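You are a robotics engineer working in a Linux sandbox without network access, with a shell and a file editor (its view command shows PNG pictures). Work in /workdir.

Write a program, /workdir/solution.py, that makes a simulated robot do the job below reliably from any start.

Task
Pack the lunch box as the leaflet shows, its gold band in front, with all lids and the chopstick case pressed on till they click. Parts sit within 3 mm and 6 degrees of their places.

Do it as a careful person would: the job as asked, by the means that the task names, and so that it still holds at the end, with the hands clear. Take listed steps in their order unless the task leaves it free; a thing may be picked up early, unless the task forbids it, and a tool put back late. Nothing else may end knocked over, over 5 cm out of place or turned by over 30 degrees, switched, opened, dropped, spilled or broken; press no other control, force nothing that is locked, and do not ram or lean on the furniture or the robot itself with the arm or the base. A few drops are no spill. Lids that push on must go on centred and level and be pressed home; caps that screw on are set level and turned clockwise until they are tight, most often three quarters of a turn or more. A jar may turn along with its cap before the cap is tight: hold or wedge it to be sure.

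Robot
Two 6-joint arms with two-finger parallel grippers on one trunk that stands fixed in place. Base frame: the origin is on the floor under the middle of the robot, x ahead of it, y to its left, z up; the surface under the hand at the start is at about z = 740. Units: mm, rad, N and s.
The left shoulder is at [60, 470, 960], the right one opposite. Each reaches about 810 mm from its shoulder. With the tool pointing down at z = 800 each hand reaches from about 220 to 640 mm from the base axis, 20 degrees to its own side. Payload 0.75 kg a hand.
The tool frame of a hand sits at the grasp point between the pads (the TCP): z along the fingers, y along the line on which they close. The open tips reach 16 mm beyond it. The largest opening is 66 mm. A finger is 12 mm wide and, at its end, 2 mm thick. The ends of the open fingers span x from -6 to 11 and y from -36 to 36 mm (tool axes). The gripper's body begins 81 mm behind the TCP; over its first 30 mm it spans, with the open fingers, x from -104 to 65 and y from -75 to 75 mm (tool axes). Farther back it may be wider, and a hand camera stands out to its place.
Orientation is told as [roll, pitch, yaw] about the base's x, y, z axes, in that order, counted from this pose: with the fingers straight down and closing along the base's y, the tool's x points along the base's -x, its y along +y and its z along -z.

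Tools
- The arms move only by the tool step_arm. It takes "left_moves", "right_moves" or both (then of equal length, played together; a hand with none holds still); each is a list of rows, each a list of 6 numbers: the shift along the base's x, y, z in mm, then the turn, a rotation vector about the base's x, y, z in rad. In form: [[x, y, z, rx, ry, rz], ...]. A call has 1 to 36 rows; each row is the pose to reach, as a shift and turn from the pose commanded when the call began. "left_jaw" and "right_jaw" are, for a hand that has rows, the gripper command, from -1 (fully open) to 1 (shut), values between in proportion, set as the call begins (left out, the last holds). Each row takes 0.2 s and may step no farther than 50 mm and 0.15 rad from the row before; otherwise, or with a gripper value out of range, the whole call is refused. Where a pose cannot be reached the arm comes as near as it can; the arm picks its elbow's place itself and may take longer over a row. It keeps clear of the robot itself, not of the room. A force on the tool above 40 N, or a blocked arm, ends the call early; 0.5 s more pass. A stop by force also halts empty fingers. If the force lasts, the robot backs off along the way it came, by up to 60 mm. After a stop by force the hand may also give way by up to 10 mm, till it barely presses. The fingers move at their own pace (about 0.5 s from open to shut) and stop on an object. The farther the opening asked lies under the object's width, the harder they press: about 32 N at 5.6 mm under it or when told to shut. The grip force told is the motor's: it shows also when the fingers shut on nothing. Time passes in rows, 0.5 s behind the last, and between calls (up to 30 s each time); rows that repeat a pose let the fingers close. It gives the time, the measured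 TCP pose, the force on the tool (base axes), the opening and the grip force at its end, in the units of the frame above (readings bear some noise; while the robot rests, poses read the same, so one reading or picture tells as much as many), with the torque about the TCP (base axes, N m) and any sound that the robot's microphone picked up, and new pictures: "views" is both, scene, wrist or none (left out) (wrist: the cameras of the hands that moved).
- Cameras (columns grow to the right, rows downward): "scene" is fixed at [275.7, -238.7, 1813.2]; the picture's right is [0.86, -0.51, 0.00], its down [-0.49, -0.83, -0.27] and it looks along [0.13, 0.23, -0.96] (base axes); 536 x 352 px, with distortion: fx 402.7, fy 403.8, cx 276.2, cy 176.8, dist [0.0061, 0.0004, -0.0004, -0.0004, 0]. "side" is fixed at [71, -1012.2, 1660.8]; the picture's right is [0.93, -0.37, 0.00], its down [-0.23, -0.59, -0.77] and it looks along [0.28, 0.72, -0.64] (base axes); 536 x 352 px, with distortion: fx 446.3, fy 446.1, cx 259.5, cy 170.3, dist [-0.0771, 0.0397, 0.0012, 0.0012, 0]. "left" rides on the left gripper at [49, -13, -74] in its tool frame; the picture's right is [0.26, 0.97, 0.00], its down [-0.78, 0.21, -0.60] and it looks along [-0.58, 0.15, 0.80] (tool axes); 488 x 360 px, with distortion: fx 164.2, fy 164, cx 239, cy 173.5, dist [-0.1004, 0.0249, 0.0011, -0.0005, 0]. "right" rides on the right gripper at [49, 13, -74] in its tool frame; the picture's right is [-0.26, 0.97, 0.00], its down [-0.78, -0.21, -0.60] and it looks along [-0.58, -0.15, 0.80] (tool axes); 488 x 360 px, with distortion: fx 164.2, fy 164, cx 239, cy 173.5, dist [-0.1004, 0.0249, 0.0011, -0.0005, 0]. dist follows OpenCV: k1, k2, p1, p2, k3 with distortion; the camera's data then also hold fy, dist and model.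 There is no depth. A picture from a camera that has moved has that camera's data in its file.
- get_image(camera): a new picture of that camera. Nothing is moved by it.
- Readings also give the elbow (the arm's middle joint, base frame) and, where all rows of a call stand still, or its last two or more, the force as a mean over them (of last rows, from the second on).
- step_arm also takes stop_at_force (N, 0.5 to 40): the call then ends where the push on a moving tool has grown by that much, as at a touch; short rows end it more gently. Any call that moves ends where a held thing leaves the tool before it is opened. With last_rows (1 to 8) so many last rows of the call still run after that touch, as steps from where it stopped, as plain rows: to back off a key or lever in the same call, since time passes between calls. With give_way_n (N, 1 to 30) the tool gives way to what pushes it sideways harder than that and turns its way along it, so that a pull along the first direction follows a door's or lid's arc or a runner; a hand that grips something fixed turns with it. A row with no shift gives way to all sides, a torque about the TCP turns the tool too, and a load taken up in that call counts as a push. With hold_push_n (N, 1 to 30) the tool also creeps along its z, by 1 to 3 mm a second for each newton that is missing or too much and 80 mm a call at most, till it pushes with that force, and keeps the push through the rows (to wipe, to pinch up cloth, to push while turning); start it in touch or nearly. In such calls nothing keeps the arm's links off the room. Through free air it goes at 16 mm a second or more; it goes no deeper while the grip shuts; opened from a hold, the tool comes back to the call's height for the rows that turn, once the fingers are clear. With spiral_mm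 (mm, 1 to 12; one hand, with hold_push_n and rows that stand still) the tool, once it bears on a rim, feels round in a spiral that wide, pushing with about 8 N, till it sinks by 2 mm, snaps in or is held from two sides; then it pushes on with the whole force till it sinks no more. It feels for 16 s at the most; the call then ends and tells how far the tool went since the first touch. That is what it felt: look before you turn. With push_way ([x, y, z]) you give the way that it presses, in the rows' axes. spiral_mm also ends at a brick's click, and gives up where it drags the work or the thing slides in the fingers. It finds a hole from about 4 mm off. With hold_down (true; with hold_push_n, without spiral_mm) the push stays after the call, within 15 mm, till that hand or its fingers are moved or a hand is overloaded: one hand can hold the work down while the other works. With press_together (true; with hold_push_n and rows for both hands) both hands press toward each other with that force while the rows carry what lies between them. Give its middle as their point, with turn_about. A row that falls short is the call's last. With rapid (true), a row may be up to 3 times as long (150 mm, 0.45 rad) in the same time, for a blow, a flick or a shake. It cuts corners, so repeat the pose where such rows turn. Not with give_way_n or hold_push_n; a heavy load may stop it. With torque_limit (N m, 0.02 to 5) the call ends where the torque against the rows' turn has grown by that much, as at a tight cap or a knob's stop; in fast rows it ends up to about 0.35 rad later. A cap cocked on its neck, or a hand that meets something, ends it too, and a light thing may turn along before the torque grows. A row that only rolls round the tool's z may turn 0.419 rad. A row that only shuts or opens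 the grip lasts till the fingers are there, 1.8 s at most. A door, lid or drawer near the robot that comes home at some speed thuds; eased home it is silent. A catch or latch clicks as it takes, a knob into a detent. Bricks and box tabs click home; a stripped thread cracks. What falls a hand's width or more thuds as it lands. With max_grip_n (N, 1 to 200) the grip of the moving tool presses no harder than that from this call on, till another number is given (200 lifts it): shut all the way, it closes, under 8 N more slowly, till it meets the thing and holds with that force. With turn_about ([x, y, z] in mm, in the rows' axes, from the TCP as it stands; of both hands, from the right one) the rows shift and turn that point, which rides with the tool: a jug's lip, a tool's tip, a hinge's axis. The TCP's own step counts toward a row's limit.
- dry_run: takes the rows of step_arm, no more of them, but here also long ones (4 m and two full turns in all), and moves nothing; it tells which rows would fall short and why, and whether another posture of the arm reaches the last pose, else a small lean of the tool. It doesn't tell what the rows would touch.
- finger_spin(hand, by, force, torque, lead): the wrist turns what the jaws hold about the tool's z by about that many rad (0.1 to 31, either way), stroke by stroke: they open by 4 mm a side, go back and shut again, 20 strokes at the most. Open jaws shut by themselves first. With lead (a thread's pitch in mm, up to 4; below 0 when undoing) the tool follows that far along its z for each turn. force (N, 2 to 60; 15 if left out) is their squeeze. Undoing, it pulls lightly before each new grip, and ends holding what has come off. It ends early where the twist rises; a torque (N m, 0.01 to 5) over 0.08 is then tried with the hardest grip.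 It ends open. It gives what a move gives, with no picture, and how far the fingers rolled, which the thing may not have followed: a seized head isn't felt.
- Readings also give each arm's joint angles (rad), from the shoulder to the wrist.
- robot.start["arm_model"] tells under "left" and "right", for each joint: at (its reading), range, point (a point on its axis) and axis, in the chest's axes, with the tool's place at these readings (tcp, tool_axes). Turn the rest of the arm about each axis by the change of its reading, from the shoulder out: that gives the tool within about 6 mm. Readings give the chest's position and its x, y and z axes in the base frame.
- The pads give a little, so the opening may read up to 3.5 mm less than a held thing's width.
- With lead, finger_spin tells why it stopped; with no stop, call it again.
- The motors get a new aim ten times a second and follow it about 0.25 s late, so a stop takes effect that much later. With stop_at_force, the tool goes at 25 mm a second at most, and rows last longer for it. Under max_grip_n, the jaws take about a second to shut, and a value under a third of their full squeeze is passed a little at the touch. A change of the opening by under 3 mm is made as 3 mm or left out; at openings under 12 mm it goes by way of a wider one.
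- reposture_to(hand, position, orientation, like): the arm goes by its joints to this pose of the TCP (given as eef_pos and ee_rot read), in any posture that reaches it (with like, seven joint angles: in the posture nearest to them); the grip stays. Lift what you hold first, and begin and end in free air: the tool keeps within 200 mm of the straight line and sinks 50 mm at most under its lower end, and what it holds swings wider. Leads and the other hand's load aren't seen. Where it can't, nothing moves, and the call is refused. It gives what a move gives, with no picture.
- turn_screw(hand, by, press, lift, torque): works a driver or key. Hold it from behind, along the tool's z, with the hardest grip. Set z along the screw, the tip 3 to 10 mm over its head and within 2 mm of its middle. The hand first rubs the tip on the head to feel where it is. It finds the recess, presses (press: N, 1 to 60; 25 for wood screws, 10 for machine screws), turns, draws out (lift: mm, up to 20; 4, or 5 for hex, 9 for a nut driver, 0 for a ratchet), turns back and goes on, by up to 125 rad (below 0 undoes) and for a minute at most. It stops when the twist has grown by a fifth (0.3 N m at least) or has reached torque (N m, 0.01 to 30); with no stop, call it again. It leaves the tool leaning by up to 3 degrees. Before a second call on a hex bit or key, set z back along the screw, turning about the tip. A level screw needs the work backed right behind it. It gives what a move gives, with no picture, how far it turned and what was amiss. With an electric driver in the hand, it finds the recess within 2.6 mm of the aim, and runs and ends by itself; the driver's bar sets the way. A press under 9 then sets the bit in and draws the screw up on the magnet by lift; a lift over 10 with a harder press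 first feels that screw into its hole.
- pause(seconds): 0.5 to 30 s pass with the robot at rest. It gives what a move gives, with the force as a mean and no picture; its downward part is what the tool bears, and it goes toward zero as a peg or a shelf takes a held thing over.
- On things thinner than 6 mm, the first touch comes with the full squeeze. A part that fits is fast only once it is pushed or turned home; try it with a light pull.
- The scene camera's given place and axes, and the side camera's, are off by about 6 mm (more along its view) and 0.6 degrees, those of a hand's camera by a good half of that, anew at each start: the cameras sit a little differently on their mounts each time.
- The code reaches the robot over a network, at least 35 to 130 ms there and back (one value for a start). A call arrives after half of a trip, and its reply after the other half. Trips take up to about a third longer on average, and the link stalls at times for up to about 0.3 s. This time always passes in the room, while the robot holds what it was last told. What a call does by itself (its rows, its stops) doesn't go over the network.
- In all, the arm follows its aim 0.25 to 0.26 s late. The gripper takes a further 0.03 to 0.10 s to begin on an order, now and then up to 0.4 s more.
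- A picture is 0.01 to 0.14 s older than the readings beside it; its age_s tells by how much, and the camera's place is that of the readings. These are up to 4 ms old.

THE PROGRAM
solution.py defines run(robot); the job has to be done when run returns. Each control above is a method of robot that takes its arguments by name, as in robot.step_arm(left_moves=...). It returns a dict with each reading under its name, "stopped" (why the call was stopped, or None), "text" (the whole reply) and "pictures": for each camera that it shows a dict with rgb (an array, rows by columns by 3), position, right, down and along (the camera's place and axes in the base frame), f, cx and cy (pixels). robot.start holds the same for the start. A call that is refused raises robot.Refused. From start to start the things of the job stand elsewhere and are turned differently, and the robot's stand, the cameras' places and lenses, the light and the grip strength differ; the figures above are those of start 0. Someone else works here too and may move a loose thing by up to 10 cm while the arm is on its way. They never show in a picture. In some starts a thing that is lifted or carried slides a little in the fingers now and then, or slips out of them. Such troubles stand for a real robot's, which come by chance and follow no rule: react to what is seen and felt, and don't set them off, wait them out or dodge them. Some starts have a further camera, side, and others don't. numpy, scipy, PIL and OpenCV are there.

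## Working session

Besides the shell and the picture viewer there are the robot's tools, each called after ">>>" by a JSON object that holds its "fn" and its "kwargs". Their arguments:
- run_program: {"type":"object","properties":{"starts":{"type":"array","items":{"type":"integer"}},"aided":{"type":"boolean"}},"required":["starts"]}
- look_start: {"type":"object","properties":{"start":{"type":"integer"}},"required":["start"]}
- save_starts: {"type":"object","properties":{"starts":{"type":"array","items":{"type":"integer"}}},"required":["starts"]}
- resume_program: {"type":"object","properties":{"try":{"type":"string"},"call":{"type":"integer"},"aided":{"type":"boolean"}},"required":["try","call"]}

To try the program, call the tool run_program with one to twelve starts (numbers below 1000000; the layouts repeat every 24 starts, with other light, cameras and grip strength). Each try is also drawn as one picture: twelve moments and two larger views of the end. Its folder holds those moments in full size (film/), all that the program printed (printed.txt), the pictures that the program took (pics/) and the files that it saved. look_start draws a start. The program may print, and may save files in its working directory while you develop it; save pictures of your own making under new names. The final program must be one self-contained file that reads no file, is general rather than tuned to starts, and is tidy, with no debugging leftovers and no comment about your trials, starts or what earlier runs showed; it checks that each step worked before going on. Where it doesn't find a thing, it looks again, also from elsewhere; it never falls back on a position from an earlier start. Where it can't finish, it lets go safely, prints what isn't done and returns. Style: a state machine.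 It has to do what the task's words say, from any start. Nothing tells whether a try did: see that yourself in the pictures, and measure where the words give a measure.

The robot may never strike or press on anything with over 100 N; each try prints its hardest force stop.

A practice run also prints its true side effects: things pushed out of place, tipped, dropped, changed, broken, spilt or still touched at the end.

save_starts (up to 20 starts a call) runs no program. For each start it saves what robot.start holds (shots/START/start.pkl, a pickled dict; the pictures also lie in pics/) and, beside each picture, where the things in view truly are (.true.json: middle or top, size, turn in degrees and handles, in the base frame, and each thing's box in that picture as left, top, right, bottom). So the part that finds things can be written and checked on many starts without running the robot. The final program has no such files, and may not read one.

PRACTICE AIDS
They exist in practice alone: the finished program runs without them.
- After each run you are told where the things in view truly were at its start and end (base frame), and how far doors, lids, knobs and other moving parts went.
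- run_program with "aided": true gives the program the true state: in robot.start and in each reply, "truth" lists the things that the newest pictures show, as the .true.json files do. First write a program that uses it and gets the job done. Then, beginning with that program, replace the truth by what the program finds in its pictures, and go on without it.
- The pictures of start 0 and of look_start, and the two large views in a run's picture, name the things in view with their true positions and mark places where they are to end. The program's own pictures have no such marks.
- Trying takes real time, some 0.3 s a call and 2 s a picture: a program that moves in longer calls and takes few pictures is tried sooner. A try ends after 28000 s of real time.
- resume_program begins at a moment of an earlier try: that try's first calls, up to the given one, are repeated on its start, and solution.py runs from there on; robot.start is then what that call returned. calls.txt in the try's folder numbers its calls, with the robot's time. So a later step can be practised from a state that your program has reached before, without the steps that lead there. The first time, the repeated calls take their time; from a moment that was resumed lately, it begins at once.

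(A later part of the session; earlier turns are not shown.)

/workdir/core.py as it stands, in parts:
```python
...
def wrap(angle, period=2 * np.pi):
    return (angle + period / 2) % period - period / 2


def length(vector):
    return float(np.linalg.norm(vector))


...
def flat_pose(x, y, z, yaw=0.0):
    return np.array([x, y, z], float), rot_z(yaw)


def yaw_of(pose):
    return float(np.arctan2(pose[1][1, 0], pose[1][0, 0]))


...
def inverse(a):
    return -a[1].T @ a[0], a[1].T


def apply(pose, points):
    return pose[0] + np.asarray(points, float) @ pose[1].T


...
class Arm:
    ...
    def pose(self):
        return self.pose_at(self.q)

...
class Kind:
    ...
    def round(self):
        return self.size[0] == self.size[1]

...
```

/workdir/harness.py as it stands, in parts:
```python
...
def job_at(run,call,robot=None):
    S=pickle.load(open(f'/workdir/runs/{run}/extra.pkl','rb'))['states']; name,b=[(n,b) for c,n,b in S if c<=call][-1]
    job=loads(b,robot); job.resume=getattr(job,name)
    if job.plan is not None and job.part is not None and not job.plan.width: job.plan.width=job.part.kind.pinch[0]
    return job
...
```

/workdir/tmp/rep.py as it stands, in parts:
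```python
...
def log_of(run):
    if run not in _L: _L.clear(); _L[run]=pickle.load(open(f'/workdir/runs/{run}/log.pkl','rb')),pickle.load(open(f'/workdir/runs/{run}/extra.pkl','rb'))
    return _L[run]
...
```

```bash
cd /workdir; grep -E "box found|STATE (search|put|fetch|try|recover)|STOP|FAILED|station error" runs/050_start214/dbg.txt | cut -c1-170; cat tmp/sm.py; cd tmp; python sm.py $(cd ../runs; ls -d 049_* 050_*| grep -v 049_start214) | grep -v "STATE shift" | cut -c1-200 | head -70
```

```text
[366 682s] STATE search_goal short divider
[370 691s] box found [ 290.6 -171.8  740.5] -7.499869581589518 0.98 False
[373 695s] box found [ 314.  -202.2  739.7] -97.50934774120786 0.91 True
[373 695s] STATE put_back short divider
[391 730s] STATE fetch_box 
[409 771s] station error [ 0.5 -1.8 -0.5]
[853 1530s] STATE search_part rice roll
[922 1674s] STATE search_fallen rice roll
[1034 1905s] STATE search_fallen rice roll
"summary of runs"
from rep import *
import re
P={'small croquette':[(-30.5,42.25),(-81.5,42.25)],'chicken bite':[(30.5,42.25),(81.5,42.25)],'rice roll slice':[(-30.5,-42.25),(-81.5,-42.25)],'kimchi cup':[(30.5,-42.25),(81.5,-42.25)],'cup lid':[(30.5,-42.25),(81.5,-42.25)]}
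for run in sys.argv[1:]:
    print('==',run)
    for l in open(f'/workdir/runs/{run}/dbg.txt'):
        if re.search(r'STATE (try_again|search|recover|put_back|shift)|STOP|KEY (?!heard snap|stops so far)|TEXT|FAILED|Traceback|not clear',l) or ('PLACED' in l and not l.rstrip().endswith('None')): print(l.rstrip()[:150])
    L,X=log_of(run); T={}
    r=L[-1][2]
    if 'truth' not in r: continue
    for e in L[-40:]:
        tt=e[2].get('truth',[])
        for n in {t['name'] for t in tt}:
            q=[t for t in tt if t['name']==n]
            if len(q)>=len(T.get(n,[])) or len(q)==2: T[n]=q
    b=T['lunch box'][0]; B=C.flat_pose(*b['centre'][:2],740,np.radians(b['yaw'])); o=[]
    for n,q in T.items():
        for t in q:
            if 'pizza' in n or 'tray' in n or n=='lunch box': continue
            p=C.apply(C.inverse(B),t['centre'])[:2]; d=min((p-g for g in np.array(P.get(n,[(0,0)]))),key=C.length)
            y=(t['yaw']-b['yaw']+45)%90-45
            o.append(f"{n.split()[-1 if 'small' in n else 0][:5]} {C.length(d):.1f}"+(f"/{y:.0f}" if 'cup' not in n else f"z{t['foot_top_z'][0]-740:.0f}")+(f" TILT{t['tilt']}" if t['tilt']>0 else ''))
    print(' | '.join(sorted(o)))
== 049_start208
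[394 667s] PLACED croquette [ 1.4 -1.2  0. ] 0.5 False is 1.8 mm and 1 degrees off its place
[438 727s] PLACED croquette [ 5.4 -0.3  0. ] 0.5 False is 5.4 mm and 1 degrees off its place
[526 854s] PLACED croquette [ 1.8 -1.2  0. ] 0.7 False is 2.1 mm and 1 degrees off its place
[637 1023s] PLACED chicken bite [-2.2 -1.4  0. ] 0.2 False is 2.6 mm and 0 degrees off its place
chick 1.8/-1 | chick 2.3/0 | chops 0.0/0 | croqu 0.6/1 | croqu 1.3/0 | cup 0.6z26 | cup 2.0z26 | kimch 0.6z4 | kimch 2.0z4 | long 1.0/0 | lunch 0.0/0 | rice 0.6/0 | rice 0.9/0 | short 1.0/1
== 049_start209
[432 778s] PLACED croquette [-0.2 -1.7  0. ] 0.3 False is 1.7 mm and 0 degrees off its place
[520 906s] PLACED croquette [ 3.1 -1.4  0. ] 0.1 False is 3.4 mm and 0 degrees off its place
[653 1113s] PLACED chicken bite [ 1.8 -0.3  0. ] 1.7 False is 1.8 mm and 2 degrees off its place
[774 1308s] PLACED rice roll [-1.6 -0.   0. ] 0.2 False is 1.6 mm and 0 degrees off its place
[1050 1707s] PLACED cup lid [-1.2  2.   0. ] 0.3 True is 2.4 mm and 0 degrees off its place
chick 0.3/0 | chick 0.4/-1 | chops 0.0/0 | croqu 0.9/0 | croqu 1.3/-1 | cup 0.4z26 | cup 0.8z26 | kimch 0.4z4 | kimch 0.8z4 | long 1.0/0 | lunch 0.0/0 | rice 1.4/0 | rice 1.5/-1 | short 1.0/0
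== 049_start210
[525 916s] PLACED croquette [ 2.8 -1.2  0. ] 0.5 False is 3.0 mm and 0 degrees off its place
[632 1072s] STATE search_goal chicken bite
[665 1130s] PLACED chicken bite [-2.3 -0.7  0. ] 0.2 False is 2.4 mm and 0 degrees off its place
[770 1300s] PLACED chicken bite [2.3 0.9 0. ] 0.7 False is 2.5 mm and 1 degrees off its place
[878 1476s] PLACED rice roll [-0.9  2.9  0. ] 0.6 False is 3.0 mm and 1 degrees off its place
chick 0.4/2 | chick 0.8/0 | chops 0.0/0 | croqu 0.3/0 | croqu 2.0/-2 | cup 1.0z26 | cup 1.1z26 | kimch 1.0z4 | kimch 1.1z4 | long 1.0/0 | lunch 0.0/0 | rice 0.8/-2 | rice 1.4/0 | short 1.4/0
== 049_start211
[547 971s] PLACED chicken bite [-1.7 -1.6  0. ] 4.4 False is 2.3 mm and 4 degrees off its place
[882 1507s] PLACED cup lid [-1.4  1.2  0. ] 0.1 True is 1.9 mm and 0 degrees off its place
chick 1.7/0 | chick 2.3/1 | chops 0.0/0 | croqu 1.3/0 | croqu 2.3/1 | cup 0.9z26 | cup 1.3z26 | kimch 0.9z4 | kimch 1.3z4 | long 0.0/0 | lunch 0.0/0 | rice 0.6/0 | rice 1.3/0 | short 0.0/0
== 049_start212
[521 936s] PLACED chicken bite [ 7.4 -3.7  0. ] 12.8 False is 8.2 mm and 13 degrees off its place
chick 0.3/0 | chick 0.8/0 | chops 0.0/0 | croqu 0.9/0 | croqu 1.4/-1 | cup 1.3z27 | cup 1.4z26 | kimch 1.3z4 | kimch 1.4z4 | long 0.0/0 | lunch 0.0/0 | rice 0.3/0 | rice 0.8/0 | short 1.0/0
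== 049_start213
[113 234s] STATE search_part kimchi cup
[472 823s] PLACED croquette [-1.4 -1.4  0. ] 0.2 False is 2.0 mm and 0 degrees off its place
[593 1010s] STATE search_goal chicken bite
[624 1070s] PLACED chicken bite [-5.5 -3.3  0. ] 1.3 False is 6.4 mm and 1 degrees off its place
[752 1268s] PLACED chicken bite [ 2.1 -0.1  0. ] 0.1 False is 2.1 mm and 0 degrees off its place
[1036 1703s] PLACED cup lid [ 3.1 -0.4  0. ] 0.7 True is 3.1 mm and 0 degrees off its place
chick 0.9/0 | chick 2.0/-1 | chops 0.0/0 | croqu 0.3/0 | croqu 1.9/-1 | cup 0.7z26 | cup 1.9z26 | kimch 0.7z4 | kimch 1.9z4 | long 0.0/0 | lunch 0.0/0 | rice 0.0/0 | rice 1.3/0 | short 1.0/0
== 049_start215
[447 821s] PLACED croquette [ 0.  -1.6  0. ] 0.5 False is 1.6 mm and 1 degrees off its place
[613 1088s] PLACED chicken bite [1.6 0.5 0. ] 0.4 False is 1.7 mm and 0 degrees off its place
[850 1482s] PLACED kimchi cup [1.5 1.  0. ] 1.6 False is 1.8 mm and 0 degrees off its place
[952 1634s] PLACED cup lid [-1.8  1.4  0. ] 0.2 True is 2.3 mm and 0 degrees off its place
[1052 1784s] PLACED cup lid [ 1.9 -1.8  0. ] 0.2 True is 2.6 mm and 0 degrees off its place
chick 0.6/1 | chick 1.3/2 | chops 0.0/0 | croqu 1.1/0 | croqu 1.3/0 | cup 1.2z26 | cup 1.4z26 | kimch 1.2z4 | kimch 1.4z4 | long 0.0/0 | lunch 0.0/0 | rice 0.2/0 | rice 1.1/1 | short 0.0/0
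== 050_start214
[366 682s] STATE search_goal short divider
[373 695s] STATE put_back short divider
[693 1259s] PLACED chicken bite [-2. -1.  0.] 1.5 False is 2.3 mm and 1 degrees off its place
[853 1530s] STATE search_part rice roll
[922 1674s] STATE search_fallen rice roll
[1034 1905s] STATE search_fallen rice roll
[1380 2456s] PLACED cup lid [-2.1  2.1  1.5] 14.9 False is not clicked home
chick 0.7/1 | chick 1.8/0 | chops 0.0/0 | croqu 0.2/0 | croqu 2.6/1 | cup 1.2z26 | cup 1.4z26 | kimch 1.2z4 | kimch 1.4z4 | long 1.4/0 | lunch 0.0/1 | rice 0.3/1 | rice 0.7/0 | short 1.0/0
```

```bash
cd /workdir/tmp; cat > acc.py <<'E'
from rep import *
import glob,re
P={'small croquette':[(-30.5,42.25),(-81.5,42.25)],'chicken bite':[(30.5,42.25),(81.5,42.25)],'rice roll slice':[(-30.5,-42.25),(-81.5,-42.25)],'kimchi cup':[(30.5,-42.25),(81.5,-42.25)]}
N={'small croquette':'croquette','chicken bite':'chicken bite','rice roll slice':'rice roll','kimchi cup':'cup lid'}
out={}
for run in sorted(x.split('/')[-1] for p in sys.argv[1:] for x in glob.glob(f'/workdir/runs/{p}_*')):
    L,X=log_of(run); S=X['states']; b0=X.get('base',0)
    cs=[c for c,s,b in S if s=='review']
    if not cs: continue
    c1=[c for c,s,b in S if c>cs[-1]][0]
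    job=harness.job_at(run,c1); T={}
    for e in L[cs[-1]-b0:c1-b0+1]:
        tt=e[2].get('truth',[])
        for n in {t['name'] for t in tt}:
            q=[t for t in tt if t['name']==n]
            if len(q)>=len(T.get(n,[])): T[n]=q
    if 'lunch box' not in T: continue
    b=T['lunch box'][0]
    # refine the box's yaw from the measured one
    yaw=C.yaw_of(job.scene.box); yaw=np.radians(b['yaw'])+np.clip(C.wrap(yaw-np.radians(b['yaw'])),-.0087,.0087)
    B=C.flat_pose(*b['centre'][:2],740,yaw)
    for n in P:
        for t in T.get(n,[]):
            p=C.apply(C.inverse(B),t['centre'])[:2]; g=min(np.array(P[n]),key=lambda g:C.length(p-g))
            m=min((C.apply(C.inverse(job.scene.box),q.pose[0])[:2] for q in job.scene.parts if q.kind.name==N[n]),key=lambda m:C.length(m-p))
            out.setdefault((n,tuple(g)),[]).append((run,p-g,m-g))
al=[]
for k,v in out.items():
    d=np.array([x[1] for x in v]); m=np.array([x[2] for x in v]); al+=[(C.length(x[1]),k[0],x[0],x[1],x[2]) for x in v]
    print(k[0][:8],np.array(k[1]),len(v),'true',d.mean(0),d.std(0),'meas',m.mean(0),m.std(0),'true-meas',(d-m).mean(0),(d-m).std(0))
for a in sorted(al,key=lambda a:-a[0])[:14]: print(round(a[0],1),*a[1:])
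E
python acc.py 036 041 049 050
```

```text
small cr [-30.5  42.2] 24 true [ 0.3 -0.3] [0.7 0.6] meas [ 0.3 -0.4] [0.6 0.5] true-meas [0.  0.1] [0.4 0.5]
small cr [-81.5  42.2] 24 true [ 0.1 -0.5] [0.7 0.8] meas [ 0.7 -0.5] [0.5 0.5] true-meas [-0.6  0. ] [0.5 0.6]
chicken  [81.5 42.2] 24 true [0.1 0.4] [0.9 0.7] meas [-0.7 -0.6] [0.7 0.5] true-meas [0.8 1. ] [0.6 0.6]
chicken  [30.5 42.2] 24 true [-0.   0.3] [0.9 0.6] meas [-0.4 -0.2] [0.7 0.5] true-meas [0.3 0.5] [0.6 0.5]
rice rol [-81.5 -42.2] 24 true [-0.2  0.5] [0.7 0.8] meas [0.  0.7] [0.6 0.4] true-meas [-0.2 -0.2] [0.4 0.7]
rice rol [-30.5 -42.2] 24 true [-0.1  0.4] [0.7 0.7] meas [0.  0.6] [0.6 0.6] true-meas [-0.1 -0.2] [0.4 0.4]
kimchi c [ 30.5 -42.2] 24 true [-0.4 -0.1] [0.6 0.7] meas [-0.2 -0. ] [0.6 0.5] true-meas [-0.2 -0.1] [0.5 0.4]
kimchi c [ 81.5 -42.2] 24 true [ 0.  -0.1] [1.  0.8] meas [0.3 0. ] [0.8 0.6] true-meas [-0.3 -0.1] [0.5 0.6]
2.7 kimchi cup 036_start107 [1.9 2. ] [0.9 1.4]
2.6 chicken bite 036_start103 [2.1 1.5] [ 0.6 -0.2]
2.1 small croquette 041_start206 [-0.9 -2. ] [ 1.1 -0.3]
2.1 rice roll slice 041_start202 [0.  2.1] [0.6 0.9]
2.1 chicken bite 041_start206 [-1.9  1. ] [-0.9  0.5]
2.1 small croquette 049_start211 [ 1.1 -1.8] [ 0.8 -1.4]
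2.1 chicken bite 049_start215 [1.  1.8] [0.6 0.9]
2.0 small croquette 036_start101 [-1.4 -1.5] [ 0.1 -0.8]
1.9 kimchi cup 041_start207 [-1.9 -0.4] [-0.9  0.2]
1.9 kimchi cup 036_start102 [-1.9  0.4] [-0.9  0.1]
1.9 kimchi cup 036_start102 [-0.9  1.7] [-0.7  1.3]
1.9 kimchi cup 036_start104 [-1.3 -1.4] [-0.7 -0.9]
1.9 rice roll slice 049_start209 [-1.9 -0. ] [-1.1  0.2]
1.7 chicken bite 041_start200 [-1.6  0.5] [-1.4  0.4]
```

```bash
cd /workdir; cat src/e_parts.py
```

```text
# ---------------------------------------------------------------- the parts, and how they look

def ramp(values, start, end):
    return np.clip((values - start) / (end - start), 0, 1).astype(np.float32)


def is_red(view):
    return ramp(view.hues()[0], 0.45, 0.7)


def is_green(view):
    warm, cool = view.hues()
    return ramp(warm, -0.2, -0.4) * ramp(cool, -0.3, -0.5)


def is_yellow(view):
    warm, cool = view.hues()
    return ramp(cool, -0.45, -0.65) * ramp(warm, 0.55, 0.4) * ramp(warm, -0.2, -0.05)


def is_brown(view):
    return ramp(view.hues()[0], 0.35, 0.55) * ramp(view.colours()[0], 1.0, 0.75)


def is_kimchi(view):
    return ramp(view.hues()[0], 0.22, 0.42) * ramp(view.colours()[0], 0.55, 0.85)


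def is_white(view):
    return ramp(view.colours().min(0), 0.7, 1.05)


def is_black(view):
    return ramp(view.colours().max(0), 0.62, 0.42)


def redness(view):
    red, green, _ = view.colours()
    return red - 1.2 * green


def greenness(view):
    red, green, blue = view.colours()
    return 2 * green - red - blue


def yellowness(view):
    red, green, blue = view.colours()
    return (red + green) / 2 - blue


def brownness(view):
    red, _, blue = view.colours()
    return red - 1.3 * blue


def whiteness(view):
    return view.colours().min(0)


def rim_light(view):
    grey = whiteness(view)
    return 2 * cv2.morphologyEx(grey, cv2.MORPH_TOPHAT, cv2.getStructuringElement(cv2.MORPH_ELLIPSE, (5, 5)))


@dataclass(eq=False)
class Kind:
    """A sort of part.  Its frame lies in the middle of its underside, x along its length."""
    name: str
    size: tuple
    colour: callable            # view -> 1 where the picture has its colour, else 0
    patch: tuple                # length, width and height of the level patch that has this colour
    edges: callable             # view -> image that falls across its outline
    corners: np.ndarray         # of the convex body whose silhouette is that outline
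    roughness: float            # pixels by which its true outline strays
    pinch: tuple                # width and height at which the pads hold it
    squeeze: float              # N
    proud: float = 0.0          # how far it stands above its seat before it clicks
    crown: tuple = None         # a food's top as a flat cone: x, y and height of its peak, and its slope

    @property
    def round(self):
        return self.size[0] == self.size[1]

    @property
    def edible(self):
        return self in (CROQUETTE, CHICKEN, RICE)

    @property
    def slots(self):
        return self in (LONG_DIVIDER, SHORT_DIVIDER)

    @property
    def snaps(self):
        return self in (CUP_LID, BOX_LID, CASE)

    def outline(self, eye):
        outline = hull_outline(self.corners, eye)
        if self is BOX_LID:
            return outline[(abs(outline[:, 0, 1]) > 11) | (outline[:, 0, 2] < 20)]
        return outline[outline[:, 0, 2] > 9.9] if self is CUP_LID else outline


LONG_DIVIDER = Kind("long divider", (218, 4, 46), is_red, (218, 14, 32),
                    redness, block((218, 4, 46), 10), 0.4, (4, 35), 200)
SHORT_DIVIDER = Kind("short divider", (163, 4, 46), is_red, (163, 14, 32),
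                     redness, block((163, 4, 46), 10), 0.4, (4, 35), 200)
CROQUETTE = Kind("croquette", (44, 44, 26), is_yellow, (44, 44, 14),
                 yellowness, lathe((16, 1), (21.1, 6), (22.7, 13), (21.1, 20), (16, 25)), 0.8, (42, 13.5), 3.5,
                 crown=(0, 0, 27.5, 0.1))
CHICKEN = Kind("chicken bite", (41, 41, 32), is_brown, (41, 41, 16),
               brownness, lathe((15.5, 1), (20, 7), (22, 16), (20, 25), (15.5, 31)), 1.5, (39, 15.5), 3.5,
               crown=(4, -1.5, 34.4, 0.3))
RICE = Kind("rice roll", (44, 44, 23), is_white, (42, 42, 23),
            whiteness, lathe((20.7, 23)), 0.4, (43, 18), 3, crown=(0, 0, 23, 0))
CUP = Kind("kimchi cup", (41, 41, 28), is_kimchi, (31, 31, 22),
           rim_light, lathe((19.9, 28)), 0.5, (40, 21), 5)
CUP_LID = Kind("cup lid", (47, 47, 10), is_green, (47, 47, 7),
               greenness, lathe((23.4, 0), (23.4, 10)), 0.4, (47, 7), 7, 1.5)
BOX_LID = Kind("box lid", (236, 181, 35), is_black, (70, 28, 24),
               View.darkness, block((70, 28, 35), 12), 0.4, (28, 22), 200, 2.0)
CASE = Kind("chopstick case", (190, 18, 18), is_yellow, (190, 18, 12),
            yellowness, rounded(block((182, 10, 14))[1::2], 4.0), 0.4, (18, 14), 200, 0.5)
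CASE_SEAT = 28.0                # height of the clip's floor over the lid's underside


@dataclass(eq=False)
class Part:
    kind: Kind
    place: tuple                # where the leaflet has it, in the frame of its base
    base: object = None         # the part that it is pressed onto, if that is not the box
    pose: tuple = None          # where it was last seen
    skins: tuple = ()           # the pattern on a food's top, as first and as last seen
    astray: np.ndarray = None   # the point near which it may have fallen since
    clicked: bool = False
    packed: bool = False
    flaw: str = None            # what was still amiss when it was left as it is
    tries: int = 0
    rescues: int = 0            # how often it was to be picked up as it lay
    overlooked: int = 0         # how often a look has missed it, though it was there


def leaflet():
    """The parts in the order of the leaflet's steps."""
    floor, back, front, inner, outer = 4.0, 42.25, -42.25, 30.5, 81.5
    places = [(LONG_DIVIDER, 0, 0, floor, 0), (SHORT_DIVIDER, 0, 0, floor, np.pi / 2),
              (CROQUETTE, -inner, back, floor, 0), (CROQUETTE, -outer, back, floor, 0),
              (CHICKEN, outer, back, floor, 0), (CHICKEN, inner, back, floor, 0),
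              (RICE, -inner, front, floor, 0), (RICE, -outer, front, floor, 0),
              (CUP, inner, front, floor, 0), (CUP, outer, front, floor, 0)]
    parts = [Part(kind, flat_pose(*place)) for kind, *place in places]
    parts += [Part(CUP_LID, flat_pose(0, 0, 22.0), cup) for cup in parts[-2:]] + [Part(BOX_LID, flat_pose(0, 0, 46.0))]
    return parts + [Part(CASE, flat_pose(0, 0, CASE_SEAT), parts[-1])]


def fit_edges(kind, views, pose, spread, reaches, neighbours, pivot=(0, 0, 0)):
    """Fit a part's outline where these neighbours do not blur it."""
    sense = "peaks" if kind is CUP else "falls"
    sights = [Sight(view, kind.edges(view), kind.outline, view.hidden.copy(), sense) for view in views]
    for sight, other in itertools.product(sights, neighbours):
        sight.view.hide(apply(other.pose, other.kind.corners), sight.hidden, margin=1)
    reaches = [max(reach, 3 * kind.roughness) for reach in reaches]
    return fit_outline(sights, pose, spread, reaches, 0.06, kind.roughness, pivot)


def fit_part(kind, views, pose, spread, reaches=(8, 4, 2.5), neighbours=()):
    """Fit a part that stands; spread is how far the pose may be off across, in height, in tilt and in yaw.

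    A divider may always lean in its slot, and the outline of a round part tells neither tilt nor yaw.
    """
    across, height, tilt, yaw = spread
    turns = [1e-3, 1e-3, 1e-4] if kind.round else [max(tilt, 0.05 * kind.slots), tilt, yaw]
    return fit_edges(kind, views, pose, [across, across, height] + turns, reaches, neighbours)


def fit_held(kind, view, pose, pads, neighbours):
    """Fit a part that is held at this point of it.  One with flat sides can only slide and pivot between the pads."""
    fits, whole = [], replace(kind, corners=block(kind.size) * [1, 0.82, 1]) if kind.slots else kind
    for slide, pivot, reaches in ((1.5, 0.04, (12, 7, 4, 2.5)), (5.0, 0.2, (24, 16, 10, 6, 4, 2.5))):
        spread = [3.0, 3.0, slide, 1e-3, 1e-3, 1e-4] if kind.round else [slide, 0.3, slide, 0.003, pivot, 0.002]
        fits.append(fit_edges(whole, [view], pose, spread, reaches, neighbours, pads))
    say('  fits', [(round(f.support, 2), f.count) for f in fits]) #dbg
    return fits[1] if fits[1].support > fits[0].support + 0.12 and not kind.edible else fits[0]


def upright(kind, pose, height):
    """The level pose, with its underside at this height, that has a part's grip where a leaning pose has it."""
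    return flat_pose(*apply(pose, kind.pinch[1] * UP)[:2], height, yaw_of(pose))


def skin_of(kind, view, pose, half=11.9):
    """The fine pattern on a food's top, in a square of the food's frame."""
    x, y, height, slope = kind.crown
    points = grid_points((-half, -half), (half + 0.1, half + 0.1), 0.7, height)
    points[..., 2] -= slope * np.hypot(points[..., 0] - x, points[..., 1] - y)
    pixels = view.project(apply(pose, points)).astype(np.float32)
    patch = np.log(cv2.remap(view.rgb, pixels[..., 0], pixels[..., 1], cv2.INTER_CUBIC).clip(0) + 25)
    return cv2.GaussianBlur(patch, (0, 0), 1.0) - cv2.GaussianBlur(patch, (0, 0), 3.5)


def fit_skin(kind, skin, view, pose, held, across=7.0):
    """How well a food's skin is seen, from 0 to 1, and where the food then lies, at most across from a pose.

    A held food may hang lower, and is squeezed between the pads.
    """
    closing = pose[1].T @ view.tool[1][:, 1]
    squeeze = 1 - view.width / kind.size[0] if held else 0.0
    spread = np.array([1.5, 2.0] if held else [0.2, 0.1])

    def seen(step, half=11.9):
        squash = np.eye(3) - (squeeze + step[4] / 20) * np.outer(closing, closing)
        return skin_of(kind, view, compose(pose, (np.r_[step[:2], step[3]], squash @ rot_z(step[2] / 20))), half)

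    def misses(step):
        pattern = seen(step)
        return np.r_[14 * (pattern / length(pattern) - skin / length(skin)).ravel(), step[3:] / spread]
    trials = []
    for yaw in np.radians(np.arange(-180, 180, 5)):
        match = cv2.matchTemplate(seen(np.array([0, 0, 20 * yaw, 0, 0]), 11.9 + across), skin, cv2.TM_CCOEFF_NORMED)
        spot = 0.7 * np.array(np.unravel_index(match.argmax(), match.shape)) - across
        trials.append((match.max() + 0.1 * (abs(yaw) < 0.3), np.r_[rot_z(yaw)[:2, :2] @ spot, 20 * yaw, 0, 0]))
    step = max(trials, key=lambda trial: trial[0])[1]
    for _ in range(10):
        slope = np.array([(misses(step + 0.25 * e) - misses(step - 0.25 * e)) / 0.5 for e in np.eye(5)]).T
        step = step - np.linalg.lstsq(slope, misses(step), rcond=None)[0].clip(-1, 1)
    match = 1 - length(misses(step)[:-2] / 14) ** 2 / 2
    say('  skin', kind.name, step * [1, 1, 2.86, 1, 1], round(match, 2)) #dbg
    return match, compose(pose, flat_pose(step[0], step[1], step[3], step[2] / 20))


def fit_skins(part, view, pose, held=False):
    """Where a food lies by the first of its skins that the view shows, if it is near enough to show any."""
    fits = (fit_skin(part.kind, skin, view, pose, held) for skin in part.skins if length(view.camera[0] - pose[0]) < 220)
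    return next((seen for match, seen in fits if match > (0.45 if swivel(seen, pose) < 0.3 else 0.58)), None)
```

```bash
cd /workdir; cat src/h_fallen.py
```

```text
# ---------------------------------------------------------------- parts that have fallen, and may lie any way up

ALL_ROUND = np.array([(245, 30, 0), (155, 0, 0), (155, 110, 0), (155, 30, 110), (155, -70, 0), (155, 30, -110)], float)
HAND_OVER = 18.0                                    # the effort of passing a part from hand to hand
BODIES = {LONG_DIVIDER: block(LONG_DIVIDER.size), SHORT_DIVIDER: block(SHORT_DIVIDER.size),
          CROQUETTE: CROQUETTE.corners, CHICKEN: CHICKEN.corners, CUP_LID: lathe((22.7, 0.3), (22.7, 9.7)), BOX_LID: BOX_LID.corners,
          RICE: lathe((21.6, 0), (21.6, 23)), CUP: lathe((17.5, 0), (20.5, 28)),
          CASE: np.vstack([CASE.corners, CASE.corners * [1, 1, -1] + 18 * UP])}


def middle_of(kind):
    return (BODIES[kind].min(0) + BODIES[kind].max(0)) / 2


def rolled(kind, pose, angle):
    """A part's pose, turned about its length."""
    middle, roll = middle_of(kind), turn([angle, 0, 0])
    return compose(pose, (middle - roll @ middle, roll))


def is_nori(view):
    warm, cool = (cv2.GaussianBlur(hue, (0, 0), 0.8) for hue in view.hues())
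    return ramp(view.colours().max(0), 0.6, 0.45) * ramp(warm, 0.08, -0.1) * ramp(cool, -0.05, -0.3)


def body_sights(kind, view):
    """A whole part's silhouette in this view; of a pale one, also the rim of the end that faces the camera."""
    body = BODIES[kind]

    def silhouette(eye):
        return kind.outline(eye) if kind is BOX_LID else hull_outline(body, eye, 2.5 if kind.round else 5.0)

    def flank(eye):
        """The silhouette, but for where it runs along the end that the eye sees."""
        outline = silhouette(eye)
        return outline[abs(outline[:, 0, 2] - np.clip(eye[2], 0, kind.size[2])) > 0.1] if abs(eye[2] - 11) > 30 else outline

    def rim(radius, height):
        """The outline of a circle on the top or on the underside, for an eye on that side."""
        way = 1 if height else -1
        return lambda eye: hull_outline(lathe((radius, height)), eye)[:None if way * (eye[2] - height) > 22 else 0]
    light = np.log(view.colours().mean(0) + 0.25)
    if kind is CUP:
        return [Sight(view, light, silhouette, sense="steps"), Sight(view, light, rim(17.5, 0), sense="steps"),
                Sight(view, rim_light(view), rim(19.9, 28), sense="peaks")]
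    if kind is RICE:
        return [Sight(view, 0.3 * is_nori(view) - light, flank)] + [Sight(view, light, rim(20.9, height)) for height in (0, 23)]
    return [Sight(view, kind.colour(view) if kind is CUP_LID else kind.edges(view), silhouette)]


def fit_body(kind, sights, pose, across, turned, reaches=(12, 8, 5, 3)):
    spread = np.r_[across * np.ones(3), turned, turned, 1e-3 if kind.round else turned]
    roughness = 0.9 if kind is RICE else max(kind.roughness, 0.5)
    return fit_outline(sights, pose, spread, np.maximum(reaches, 3 * roughness), 0.04, roughness, middle_of(kind))


def refit_body(kind, view, pose, across, turned):
    """A part's pose as this view corrects it, if it clearly shows the part about there."""
    fit = fit_body(kind, body_sights(kind, view), pose, across, turned, (16, 10, 6, 4, 3))
    say('  refit', difference(fit.pose, pose) * [1, 1, 1, 57, 57, 57], round(fit.support, 2), fit.count) #dbg
    return fit.pose if fit.support > 0.45 and fit.count >= 12 else pose


def tumbles(kind):
    """Turns from which a fit finds every way that a part can lie, but for which end is up."""
    if kind.round:
        rings = [(0.0, [0]), (0.8, range(0, 12, 2)), (1.57, range(6))] + [(np.pi, [0])] * (kind is CUP)
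        return [rot_z(step * np.pi / 6) @ rot_y(tilt) for tilt, steps in rings for step in steps]
    rolls = np.arange(4) * np.pi / 4 if kind.slots else (0.0, 0.3, -0.3)
    return [rot_y(pitch) @ turn([roll, 0, 0]) for roll in rolls for pitch in (0.0, 0.22, -0.22)]


def shade(image, view, pose, points):
    return sample(image, view.project(apply(pose, points))).mean()


def shows_top(part, view, pose):
    """Whether the end of a round part that faces this view, as its top would in this pose, is its top."""
    kind, height = part.kind, part.kind.size[2]
    if kind is CUP:
        return shade(ramp(view.hues()[0], 0.3, 0.5), view, pose, lathe((4, height - 3), (9, height - 3))) > 0.3
    if kind is CUP_LID:
        groove = cv2.morphologyEx(np.log(view.colours()[1] + 0.02), cv2.MORPH_BLACKHAT,
                                  cv2.getStructuringElement(cv2.MORPH_ELLIPSE, (9, 9)))
        rings = [sample(groove, view.project(apply(pose, lathe((radius, height))))) for radius in np.arange(17.0, 21.1, 0.5)]
        say('  groove', np.median(np.max(rings, 0))) #dbg
        return np.median(np.max(rings, 0)) < 0.065
    return not part.skins or any(
        fit_skin(kind, skin, view, pose, False)[0] > max(fit_skin(kind, skin[::-1].copy(), view, pose, False)[0], 0.6)
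        for skin in part.skins)


def right_way_up(part, views, pose):
    """A fitted pose, turned over if the views show that its top is on the other side."""
    kind, both = part.kind, (pose, rolled(part.kind, pose, np.pi))
    if kind.slots:
        notch = np.array([[0.0, 0.0, z] for z in np.arange(28.0, 43.0) - 25 * (kind is SHORT_DIVIDER)])
        return min(both, key=lambda pose: sum(shade(redness(view), view, pose, notch) for view in views))
    if not kind.round:
        return max((rolled(kind, pose, step * np.pi / 2) for step in range(4)), key=lambda pose: pose[1][2, 2])
    centre = apply(pose, middle_of(kind))

    def facing(option):
        view, pose = option
        ray = view.camera[0] - centre
        return pose[1][:, 2] @ ray / length(ray) - length(ray) / 1000
    options = sorted(itertools.product(views, both), key=facing, reverse=True)
    level = flat_pose(*centre - middle_of(kind))
    if kind.edible and not (kind is RICE and abs(pose[1][2, 2]) < 0.9):
        top = max(views, key=lambda view: facing((view, level)))
        if shows_top(part, top, level):
            return level if kind is CHICKEN else max(both, key=lambda pose: pose[1][2, 2])
    for view, pose in options[:3 if kind.edible else 1]:
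        if shows_top(part, view, pose):
            return pose
    return rolled(kind, options[0][1], np.pi)


def locate_fallen(scene, part, views, spot, span):
    """How well, and in what pose, these views most clearly show a part that lies any way up, within span of a spot."""
    kind, middle, low, high = part.kind, middle_of(part.kind), spot - span, spot + span
    others = [other for other in scene.parts if other is not part and other is not scene.lid]
    for view, other in itertools.product(views, others):
        if other.kind.colour is kind.colour:
            view.hide(apply(other.pose, BODIES[other.kind]), view.hidden, margin=1)
    twins = [(other.pose[0], 22.0) for other in others if other.kind is kind]
    features = {CUP: (whiteness, is_kimchi), RICE: (is_white, is_nori)}.get(kind, (kind.colour,))
    sizes = [(34, 34)] if kind.round else [kind.patch[:2]] + [(kind.size[0], 40)] * kind.slots
    spots = [found for feature, size, height in itertools.product(features, sizes, (12.0, 35.0, 65.0))
             for _, found in search(views, feature, size, TABLE + height, low, high, kind.round, twins)[:3]]
    sights = [sight for view in views for sight in body_sights(kind, view)]
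    middles = np.array([apply(other.pose, middle_of(other.kind)) for other in others if other.kind.round])

    def worth(fit):
        centre = apply(fit.pose, middle)
        if apply(fit.pose, BODIES[kind])[:, 2].min() < TABLE - 5 or np.linalg.norm(middles - centre, axis=1).min() < 12:
            return 0.0
        return fit.support * fit.count / (fit.count + 25)
    starts = [(point - heading @ tumble @ middle, heading @ tumble) for point, heading in spots for tumble in tumbles(kind)]
    fits = [fit_body(kind, sights, start, 15.0, 0.5) for start in starts]
    if not fits:
        return 0.0, None
    best = max(fits, key=worth)
    steps = np.vstack([np.eye(6), -np.eye(6)]) * [6, 6, 6, 0.2, 0.2, 0.2]
    for pose in (best.pose, rolled(kind, best.pose, np.pi))[:1 + (kind is CUP)]:
        fits += [fit_body(kind, sights, nudged(pose, step), 8.0, 0.3, (8, 5, 3, 2)) for step in steps]
    best = max(fits, key=worth)
    if kind.round:
        centre = apply(best.pose, middle)
        level = flat_pose(*centre[:2], scene.ground(part, centre))
        for pose in (level, rolled(kind, level, np.pi))[:1 + (kind is CUP)]:
            fit = fit_body(kind, sights, pose, np.array([3.0, 3.0, 0.3]), 1e-3, (5, 3, 2))
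            say('  level', round(worth(fit), 2), round(worth(best), 2)) #dbg
            best = fit if worth(fit) > worth(best) - 0.08 else best
    extra['spots'] = spots #dbg
    pose = right_way_up(part, views, best.pose)
    return worth(best), raised(pose, max(TABLE - apply(pose, BODIES[kind])[:, 2].min(), 0.0))


def loose_grips(kind, pose):
    """(effort, width, the tool's pose in the part's frame) for each way to hold a part that lies in this pose."""
    pinches = [(side * np.eye(3)[1], kind.pinch[0]) for side in (1, -1)]
    if kind.round:
        pinches = [(rot_z(yaw)[:, 0], kind.pinch[0]) for yaw in np.radians(np.arange(0, 360, 15))]
    if kind.slots or kind in (RICE, CUP_LID):
        pinches += [(side * UP, kind.size[2]) for side in (1, -1)]
    offsets = (20, -20, 40, -40, 60, -60, 75, -75) if kind.slots else (0,)
    found = []
    for (closing, width), lean, offset in itertools.product(pinches, np.radians(np.arange(-40, 51, 10)), offsets):
        down = -pose[1][2] + (pose[1][2] @ closing) * closing
        if length(down) > 0.7:
            tool = np.array([np.cross(closing, down) / length(down), closing, down / length(down)]).T @ rot_y(lean)
            effort = (np.arccos(np.clip(-pose[1][2] @ tool[:, 2], -1, 1)) / 0.3) ** 2 + (offset / 40) ** 2
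            point = middle_of(kind) + [offset, 0, 0]
            found += [(effort + more, width, backed((point - tool @ PAD, tool), back))
                      for back, more in ((0.0, 0.0), (2.5, 0.3), (6.0, 1.0), (12.0, -0.5))
                      if back < 7 or width < 24 and kind is not CASE]
    return sorted(found, key=lambda option: option[0])


def hand_gap(grips, widths):
    """The least distance between two hands with these poses and openings."""
    gaps = []
    for one, other in ((0, 1), (1, 0)):
        points = apply(compose(inverse(grips[one]), grips[other]), hand_points(widths[other]))
        gaps.append(np.maximum([-104, -75, -280] - points, points - [65, 75, -81]).max(1).min() - 8)
    return min(*gaps, cdist(*(apply(grip, hand_points(width)) for grip, width in zip(grips, widths))).min())


def aside(arm, tool):
    """Where a hand waits before and after it meets the other in this pose."""
    return backed(tool, 70.0)[0] + [0, 70.0 * arm.sign, 0], tool[1]


def plan_meeting(arms, grips):
    """The pose in the air in which the left and the right hand can best have these grips on a part, if any."""
    across = Rotation.align_vectors([[0, 1, 0]], [grips[1][1][:, 2] - grips[0][1][:, 2]])[0].as_matrix()
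    best = (10.0, None)
    for yaw, pitch, *point in itertools.product((0, 0.4, -0.4, 0.8, -0.8), np.arange(18) * np.pi / 9,
                                                (400, 480, 560), (0, 90, -90), (950, 1020)):
        pose = np.array(point, float), rot_z(yaw) @ rot_y(pitch) @ across
        tools = [(arm, compose(pose, grip)) for arm, grip in zip(arms, grips)]
        if all(tool[1][2, 2] < 0.2 and arm.margin(tool, np.pi) > best[0] for arm, tool in tools):
            margin = min(arm.margin(stop, np.pi) for arm, tool in tools for stop in (tool, backed(tool, 70.0), aside(arm, tool)))
            best = max(best, (margin, pose), key=lambda option: option[0])
    say('  meeting', round(best[0])) #dbg
    return best[1]


def plan_rescue(arms, part, pose, places, solids):
    """How to stand a part that lies in this pose at one of these places: with one hand if it can be, else with both.

    Each new try for the same part weighs the grips a little differently.
    """
    kind, chance = part.kind, np.random.default_rng(part.rescues)
    yaws = np.radians(np.arange(0, 360, 30 if kind.round else 180))
    goals = [(0.0, compose(place, flat_pose(0, 0, 0, yaw))) for place in places for yaw in yaws]

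    def taking(arm, effort, width, grip):
        effort += easiest(arm, grip, [(0.0, pose)], solids, width, 8.0, -4.5)[0] + 3 * (part.rescues - 1) * chance.random()
        return Transfer(effort, arm, grip, pose, width=width)

    def putting(arm, width, grip):
        lean = np.arccos(np.clip(-grip[1][2, 2], -1, 1))
        if width != kind.pinch[0] or lean > (0.9 if kind.round else 0.55):
            return Transfer()
        effort, goal = easiest(arm, grip, goals, solids, width, 4.0)
        return Transfer(effort + (lean / (0.3 if kind.round else 0.15)) ** 2, arm, grip, goal, goal, width=width)
    takes = sorted((taking(arm, *option) for option in loose_grips(kind, pose) for arm in arms), key=lambda take: take.effort)
    best = Transfer(HAND_OVER + takes[0].effort)
    for take in itertools.takewhile(lambda take: take.effort < best.effort, takes):
        put = putting(take.arm, take.width, take.grip)
        best = min(best, replace(put, effort=take.effort + put.effort, start=pose), key=lambda transfer: transfer.effort)
    if best.arm is not None or best.effort == np.inf:
        return best
    puts = [putting(arm, width, grip) for _, width, grip in loose_grips(kind, flat_pose(0, 0, 0))[:100] for arm in arms]
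    pairs = [(take, put) for take in takes[:30] for put in puts if take.arm is not put.arm and take.effort + put.effort < np.inf]
    clear = (pair for pair in sorted(pairs, key=lambda pair: pair[0].effort + pair[1].effort)
             if hand_gap([hand.grip for hand in pair], [min(hand.width + 20, OPEN) for hand in pair]) > 9)
    for take, put in itertools.islice(clear, 40):
        meeting = plan_meeting(arms, [hand.grip for hand in sorted((take, put), key=lambda hand: -hand.arm.sign)])
        if meeting is not None:
            return replace(take, goal=meeting, onward=put)
    return Transfer()
```

```bash
cd /workdir; cat src/b_arm.py
```

```text
# ---------------------------------------------------------------- the arms

UPPER_ARM = np.array([59.5, 0.0, 300.0])
FOREARM, HAND = 300.0, 200.0
ELBOW_OFFSET = np.arctan2(UPPER_ARM[0], UPPER_ARM[2])
MOST_REACH = 596.0                                  # shoulder to wrist, short of a straight elbow
JOINT_LOW = np.array([-2.9, -1.0, 0.3, -2.9, 0.25, -2.95])
JOINT_HIGH = np.array([2.9, 1.205, 2.6, 2.9, 2.15, 2.95])
OPEN = 66.0
MOST_PUSH = 30.0
TIP = np.array([2.5, 0.0, 16.0])                    # middle between the fingertips, tool axes
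HAND_BODY = np.array(list(itertools.product((-104.0, 65.0), (-96.0, 96.0), (-81.0, -150.0))))
TRUNK_FRONT, TRUNK_TOP = 145.0, 980.0
SWING = np.array([0.014, 0.05, 0.04, 0.025, 0.03, 0.025])       # more than friction holds each joint back


def forward(shoulder, q):
    swing = rot_z(q[0])
    fore = swing @ rot_y(q[1] + q[2])
    tool = fore @ rot_z(q[3]) @ rot_y(q[4]) @ rot_z(q[5])
    return shoulder + swing @ rot_y(q[1]) @ UPPER_ARM + FOREARM * fore[:, 2] + HAND * tool[:, 2], tool


def backward(shoulder, pose):
    """Joint angles (elbow up) for a tool pose."""
    wrist = pose[0] - HAND * pose[1][:, 2] - shoulder
    upper = length(UPPER_ARM)
    bend = np.arccos(np.clip((wrist @ wrist - upper ** 2 - FOREARM ** 2) / (2 * upper * FOREARM), -1, 1))
    swing = np.arctan2(wrist[1], wrist[0])
    lift = (np.arctan2(np.hypot(wrist[0], wrist[1]), wrist[2]) - ELBOW_OFFSET
            - np.arctan2(FOREARM * np.sin(bend), upper + FOREARM * np.cos(bend)))
    m = (rot_z(swing) @ rot_y(lift + bend + ELBOW_OFFSET)).T @ pose[1]
    return np.array([swing, lift, bend + ELBOW_OFFSET, np.arctan2(m[1, 2], m[0, 2]),
                     np.arccos(np.clip(m[2, 2], -1, 1)), np.arctan2(m[2, 1], -m[2, 0])])


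class Arm:
    """One arm, moved by true poses: it makes up for its encoders' offsets and for its joints' friction."""

    def __init__(self, robot, side):
        self.robot, self.side = robot, side
        self.sign = 1 if side == "left" else -1
        self.shoulder = np.array([60.0, 470.0 * self.sign, 960.0])
        self.base = self.shoulder, np.eye(3)        # where the shoulder truly is
        self.offset = np.zeros(6)                   # true joint angles less the read ones
        self.way = np.ones(6)                       # the way that each joint last moved
        self.trim = np.zeros((2, 6))                # learnt lag of each joint, going back and going forth
        self.doubt = np.diag([4.0, 0.006, 0.006]) ** 2      # about the shoulder's height and tilts
        self.tint = np.ones(3)                      # its camera's colour cast
        self.shut = self.clicked = False
        self.read(robot.start)
        self.aim = self.q                           # the readings that the joints were last led to
        self.command = forward(self.shoulder, self.q)
        picture = robot.start["pictures"][side]
        self.mount = compose(inverse(self.command), camera_pose(picture))

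    def read(self, reply):
        self.reply = reply
        tool = Rotation.from_euler("xyz", reply[self.side + "_ee_rot"]).as_matrix() @ np.diag([-1.0, 1.0, -1.0])
        self.q = backward(self.shoulder, (np.array(reply[self.side + "_eef_pos"], float), tool))
        self.width = reply[self.side + "_gripper_width"]
        self.push = reply[self.side + "_force"][2]
        self.clicked |= any(sound in str(reply.get("heard")) for sound in ("snap", "click"))

    @property
    def pose(self):
        return self.pose_at(self.q)

    def pose_at(self, q):
        """Where the tool truly is at these readings."""
        return compose(self.base, forward(0.0, q + self.offset))

    def joints(self, pose):
        """The readings at which the tool truly has this pose."""
        return backward(0.0, compose(inverse(self.base), pose)) - self.offset

    def margin(self, pose, twist=1.5):
        """How well the pose lies within reach with the forearm twisted no further, in about mm; below zero it does not."""
        room = MOST_REACH - length(pose[0] - HAND * pose[1][:, 2] - self.base[0])
        q = self.joints(pose)
        body = apply(forward(self.shoulder, q), HAND_BODY)
        trunk = np.maximum(body[:, 0] - TRUNK_FRONT, body[:, 2] - TRUNK_TOP).min()
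        return min(room, trunk, 400 * min((q - JOINT_LOW).min(), (JOINT_HIGH - q).min(), twist - abs(q[3])))

    def jacobian(self, q, point):
        """Step of a point that rides with the tool, and the tool's turn, for each radian of each joint."""
        def at(angles):
            return compose(self.pose_at(angles), (point, np.eye(3)))
        return np.array([difference(at(q + 1e-4 * e), at(q)) for e in np.eye(6)]).T / 1e-4

    def lag(self, q, way):
        """How far the command has to lead joints that move this way."""
        pose = forward(self.shoulder, q)
        radius = length((pose[0] - HAND * pose[1][:, 2] - self.shoulder)[:2])
        back = np.array([-0.003, -radius * 7e-5, -0.011, -0.0015, -0.0025, -0.0025])
        forth = np.array([0.003, -0.003, -0.002, 0.0015, 0.0025, 0.0025])
        return np.where(way > 0, forth + self.trim[1], back + self.trim[0])

    def send(self, commands, **options):
        """Play commanded joint angles, one row each, split up where a row would be too long."""
        poses, last = [], self.command
        for q in commands:
            pose = forward(self.shoulder, q)
            step = difference(pose, last)
            parts = int(max(length(step[:3]) / 48, length(step[3:]) / 0.14)) + 1
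            poses += [nudged(last, step * (i + 1) / parts) for i in range(parts)]
            last = pose
        while poses:
            count = len(poses) if len(poses) <= 36 else 18
            batch, poses = poses[:count], poses[count:]
            rows = [difference(pose, self.command).tolist() for pose in batch]
            self.command = batch[-1]
            reply = self.robot.step_arm(**{self.side + "_moves": rows}, **options)
            self.read(reply)
            if reply["stopped"]:
                self.command, self.aim = forward(self.shoulder, self.q), self.q
                raise Stopped(reply["stopped"])
            if any("out of reach" in key for key in reply):
                self.restart()

    def restart(self):
        """Make the commanded pose known again, where the arm stands."""
        self.way, self.aim = np.ones(6), self.q
        self.command = forward(self.shoulder, self.q + self.lag(self.q, self.way))
        angles = Rotation.from_matrix(self.command[1] @ np.diag([-1.0, 1.0, -1.0])).as_euler("xyz")
        with contextlib.suppress(self.robot.Refused):
            self.read(self.robot.reposture_to(hand=self.side, position=self.command[0].tolist(),
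                                              orientation=angles.tolist(), like=list(self.reply[self.side + "_joint angles"])))

    def follow(self, goals):
        """Lead the joints through these readings, and rest at the last."""
        command, last = backward(self.shoulder, self.command), self.aim
        commands = []
        for q in goals:
            onward = (q - last) * self.way
            moving = (onward > 0) | (onward < -0.004)
            self.way = np.where(onward < -0.004, -self.way, self.way)
            command = np.where(moving, q + self.lag(q, self.way), command)
            last = np.where(moving, q, last)
            commands.append(command)
        self.aim = last
        self.send(commands + commands[-1:])

    def line(self, start, end, pace):
        """Readings along a straight line, pace mm a row; the wrist's roll goes the way that its joint allows."""
        a, b = self.joints(start), self.joints(end)
        roll = b[5] - a[5]
        step = difference((end[0], end[1] @ rot_z(-roll)), start)
        rows = int(max(length(step[:3]), 280 * length(step[3:]), 200 * abs(roll)) / pace) + 1
        path = []
        for share in np.arange(1, rows + 1) / rows:
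            position, tool = nudged(start, step * share)
            path.append(self.joints((position, tool @ rot_z(roll * share))))
        return path

    def move(self, *poses, pace=30.0):
        """Go through these poses on straight lines, and ease into the last."""
        stops = (self.pose_at(self.aim),) + poses
        path = [self.aim] + [q for a, b in zip(stops, poses) for q in self.line(a, b, pace)]
        self.follow(path[1:-1] + [path[-1] + share * (path[-2] - path[-1]) for share in (0.4, 0.1, 0.0)])

    def swing(self, pose):
        """Go to a pose joint by joint, however far the wrist has to bend for it."""
        start, step = self.aim, self.joints(pose) - self.aim
        rows = int(abs(step).max() / 0.07) + 4
        self.follow([start + step * (1 - np.cos(np.pi * row / rows)) / 2 for row in range(1, rows + 1)])

    def reach(self, pose, point):
        """Go straight to a pose nearby, wherever the fingers point, and make up for falling short."""
        self.move(pose, pace=10)
        self.follow([self.aim + self.joints(pose) - self.q] * 2)
        self.nudge(pose, point, within=0.8, tries=4, axes=pose[1])

    def settle(self, pose, point=TIP, within=0.8, tries=4):
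        """Come to a pose with each joint moving as it will on the way down, till a point of the tool is in place."""
        goal = self.joints(pose)
        down = self.joints(raised(pose, -40)) - goal
        for _ in range(tries):
            self.way, self.aim = np.where(abs(down) > 0.004, np.sign(down), 1.0), goal
            self.send([goal + self.lag(goal, self.way) - share * self.way * SWING
                       for share in (1.0, 0.7, 0.45, 0.3, 0.2, 0.1, 0.0, 0.0)])
            self.trim[(self.way > 0).astype(int), range(6)] += 0.6 * np.clip(goal - self.q, -0.01, 0.01)
            error = apply(self.pose, point) - apply(pose, point)
            if length(error[:2]) < within and abs(error[2]) < 2 * within:
                break

    def wrist_step(self, point, shift, axes=np.eye(3)):
        """The step of the wrist's joints that shifts a point of the tool along x and y and turns it about z."""
        slope = np.kron(np.eye(2), axes.T) @ self.jacobian(self.q, point)
        return np.r_[0, 0, 0, np.linalg.solve(slope[[0, 1, 5], 3:], shift)]

    def nudge(self, pose, point, within=0.6, tries=6, lever=30.0, axes=np.eye(3)):
        """Bring the tool into place across the z of these axes with the wrist alone, whose friction is least.

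        What counts is a point of the tool, and what lies as far from it as lever.
        """
        for attempt in range(tries + 1):
            error = np.r_[(apply(pose, point) - apply(self.pose, point)) @ axes[:, :2], difference(pose, self.pose)[3:] @ axes[:, 2]]
            say('  nudge', error * [1, 1, 100], round(apply(self.pose, point)[2] - apply(pose, point)[2], 1), self.push) #dbg
            step = self.wrist_step(point, error, axes)
            self.aim = np.r_[self.aim[:3], (self.q + step)[3:]]
            if max(length(error[:2]), lever * abs(error[2])) < within or attempt == tries:
                break
            self.send([backward(self.shoulder, self.command) + step * min(0.7, 0.015 / abs(step[:5]).max())] * 2)

    def rock_down(self, depth, point, spot, sway):
        """Go down by depth while the wrist sways a point of the tool to and fro over a spot, by this vector."""
        start, step, middle = self.pose_at(self.aim), self.wrist_step(point, np.r_[sway[:2], 0]), 0.0
        for cycle in range(4):
            self.follow([self.joints(raised(start, -depth * (cycle + share) / 4)) + step * (middle + np.sin(2 * np.pi * share))
                         for share in np.arange(1, 9) / 8])
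            say('  rock', round((spot - apply(self.pose, point)) @ sway / 3, 1), round(middle * 3, 1), self.push) #dbg
            middle += np.clip(0.7 * (spot - apply(self.pose, point)) @ sway / (sway @ sway), -0.7, 0.7)

    def sink(self, depth, force, step=1.5, steady=None, way=-UP):
        """Go down this way, by depth at most, till the push has grown by force or something clicks.

        Once the tool is held up, each joint is led on by its share of a straight push, so that nothing is dragged.
        steady is a point of the tool and a spot; the wrist then steers to keep the one over the other.
        """
        start, free, clicked = self.pose_at(self.aim), self.push, self.clicked
        slope = way @ self.jacobian(self.aim, TIP)[:3]
        lead, steer = 0.0, np.zeros(6)
        while self.clicked == clicked and self.push < min(max(free, 1.5) + force, MOST_PUSH) and lead < depth + force:
            sunk = (self.pose[0] - start[0]) @ way
            if sunk > depth - step / 2:
                break
            lead += step if self.push < 20 else 1.0
            sunk = min(lead, sunk + step)
            if steady is not None:
                steer += 0.5 * self.wrist_step(steady[0], (steady[1] - apply(self.pose, steady[0])) * [1, 1, 0])
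                steer = steer.clip(-0.02, 0.02)
            self.follow([self.joints((start[0] + sunk * way, start[1])) + (lead - sunk) * slope / (slope @ slope) + steer])
            say('  sink', round(lead, 1), self.pose[0] - start[0], self.reply[self.side + '_force'], self.width) #dbg
            free = min(free, self.push)

    def level(self, point, gap):
        """Raise and tilt the shoulder's model, given that at this point the fingertips truly lie lower by gap."""
        lever = point - self.base[0]
        slope = np.array([1.0, lever[1], -lever[0]])
        gain = self.doubt @ slope / (slope @ self.doubt @ slope + 0.2)
        self.doubt = self.doubt - np.outer(gain, slope @ self.doubt)
        self.base = nudged(self.base, np.r_[0, 0, -gain * gap, 0])

    def grip(self, width, force=200.0, rows=3):
        """Set the opening, or shut with width 0, and wait for the fingers."""
        jaw = float(np.clip(1 - width / 33.0, -1, 1))
        self.shut = width == 0
        self.send([backward(self.shoulder, self.command)] * rows, max_grip_n=force, **{self.side + "_jaw": jaw})

    def look(self):
        """A picture from this hand, at rest."""
        self.read(self.robot.pause(seconds=0.5))
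        return View(self.robot.get_image(camera=self.side)["pictures"][self.side], self)
```

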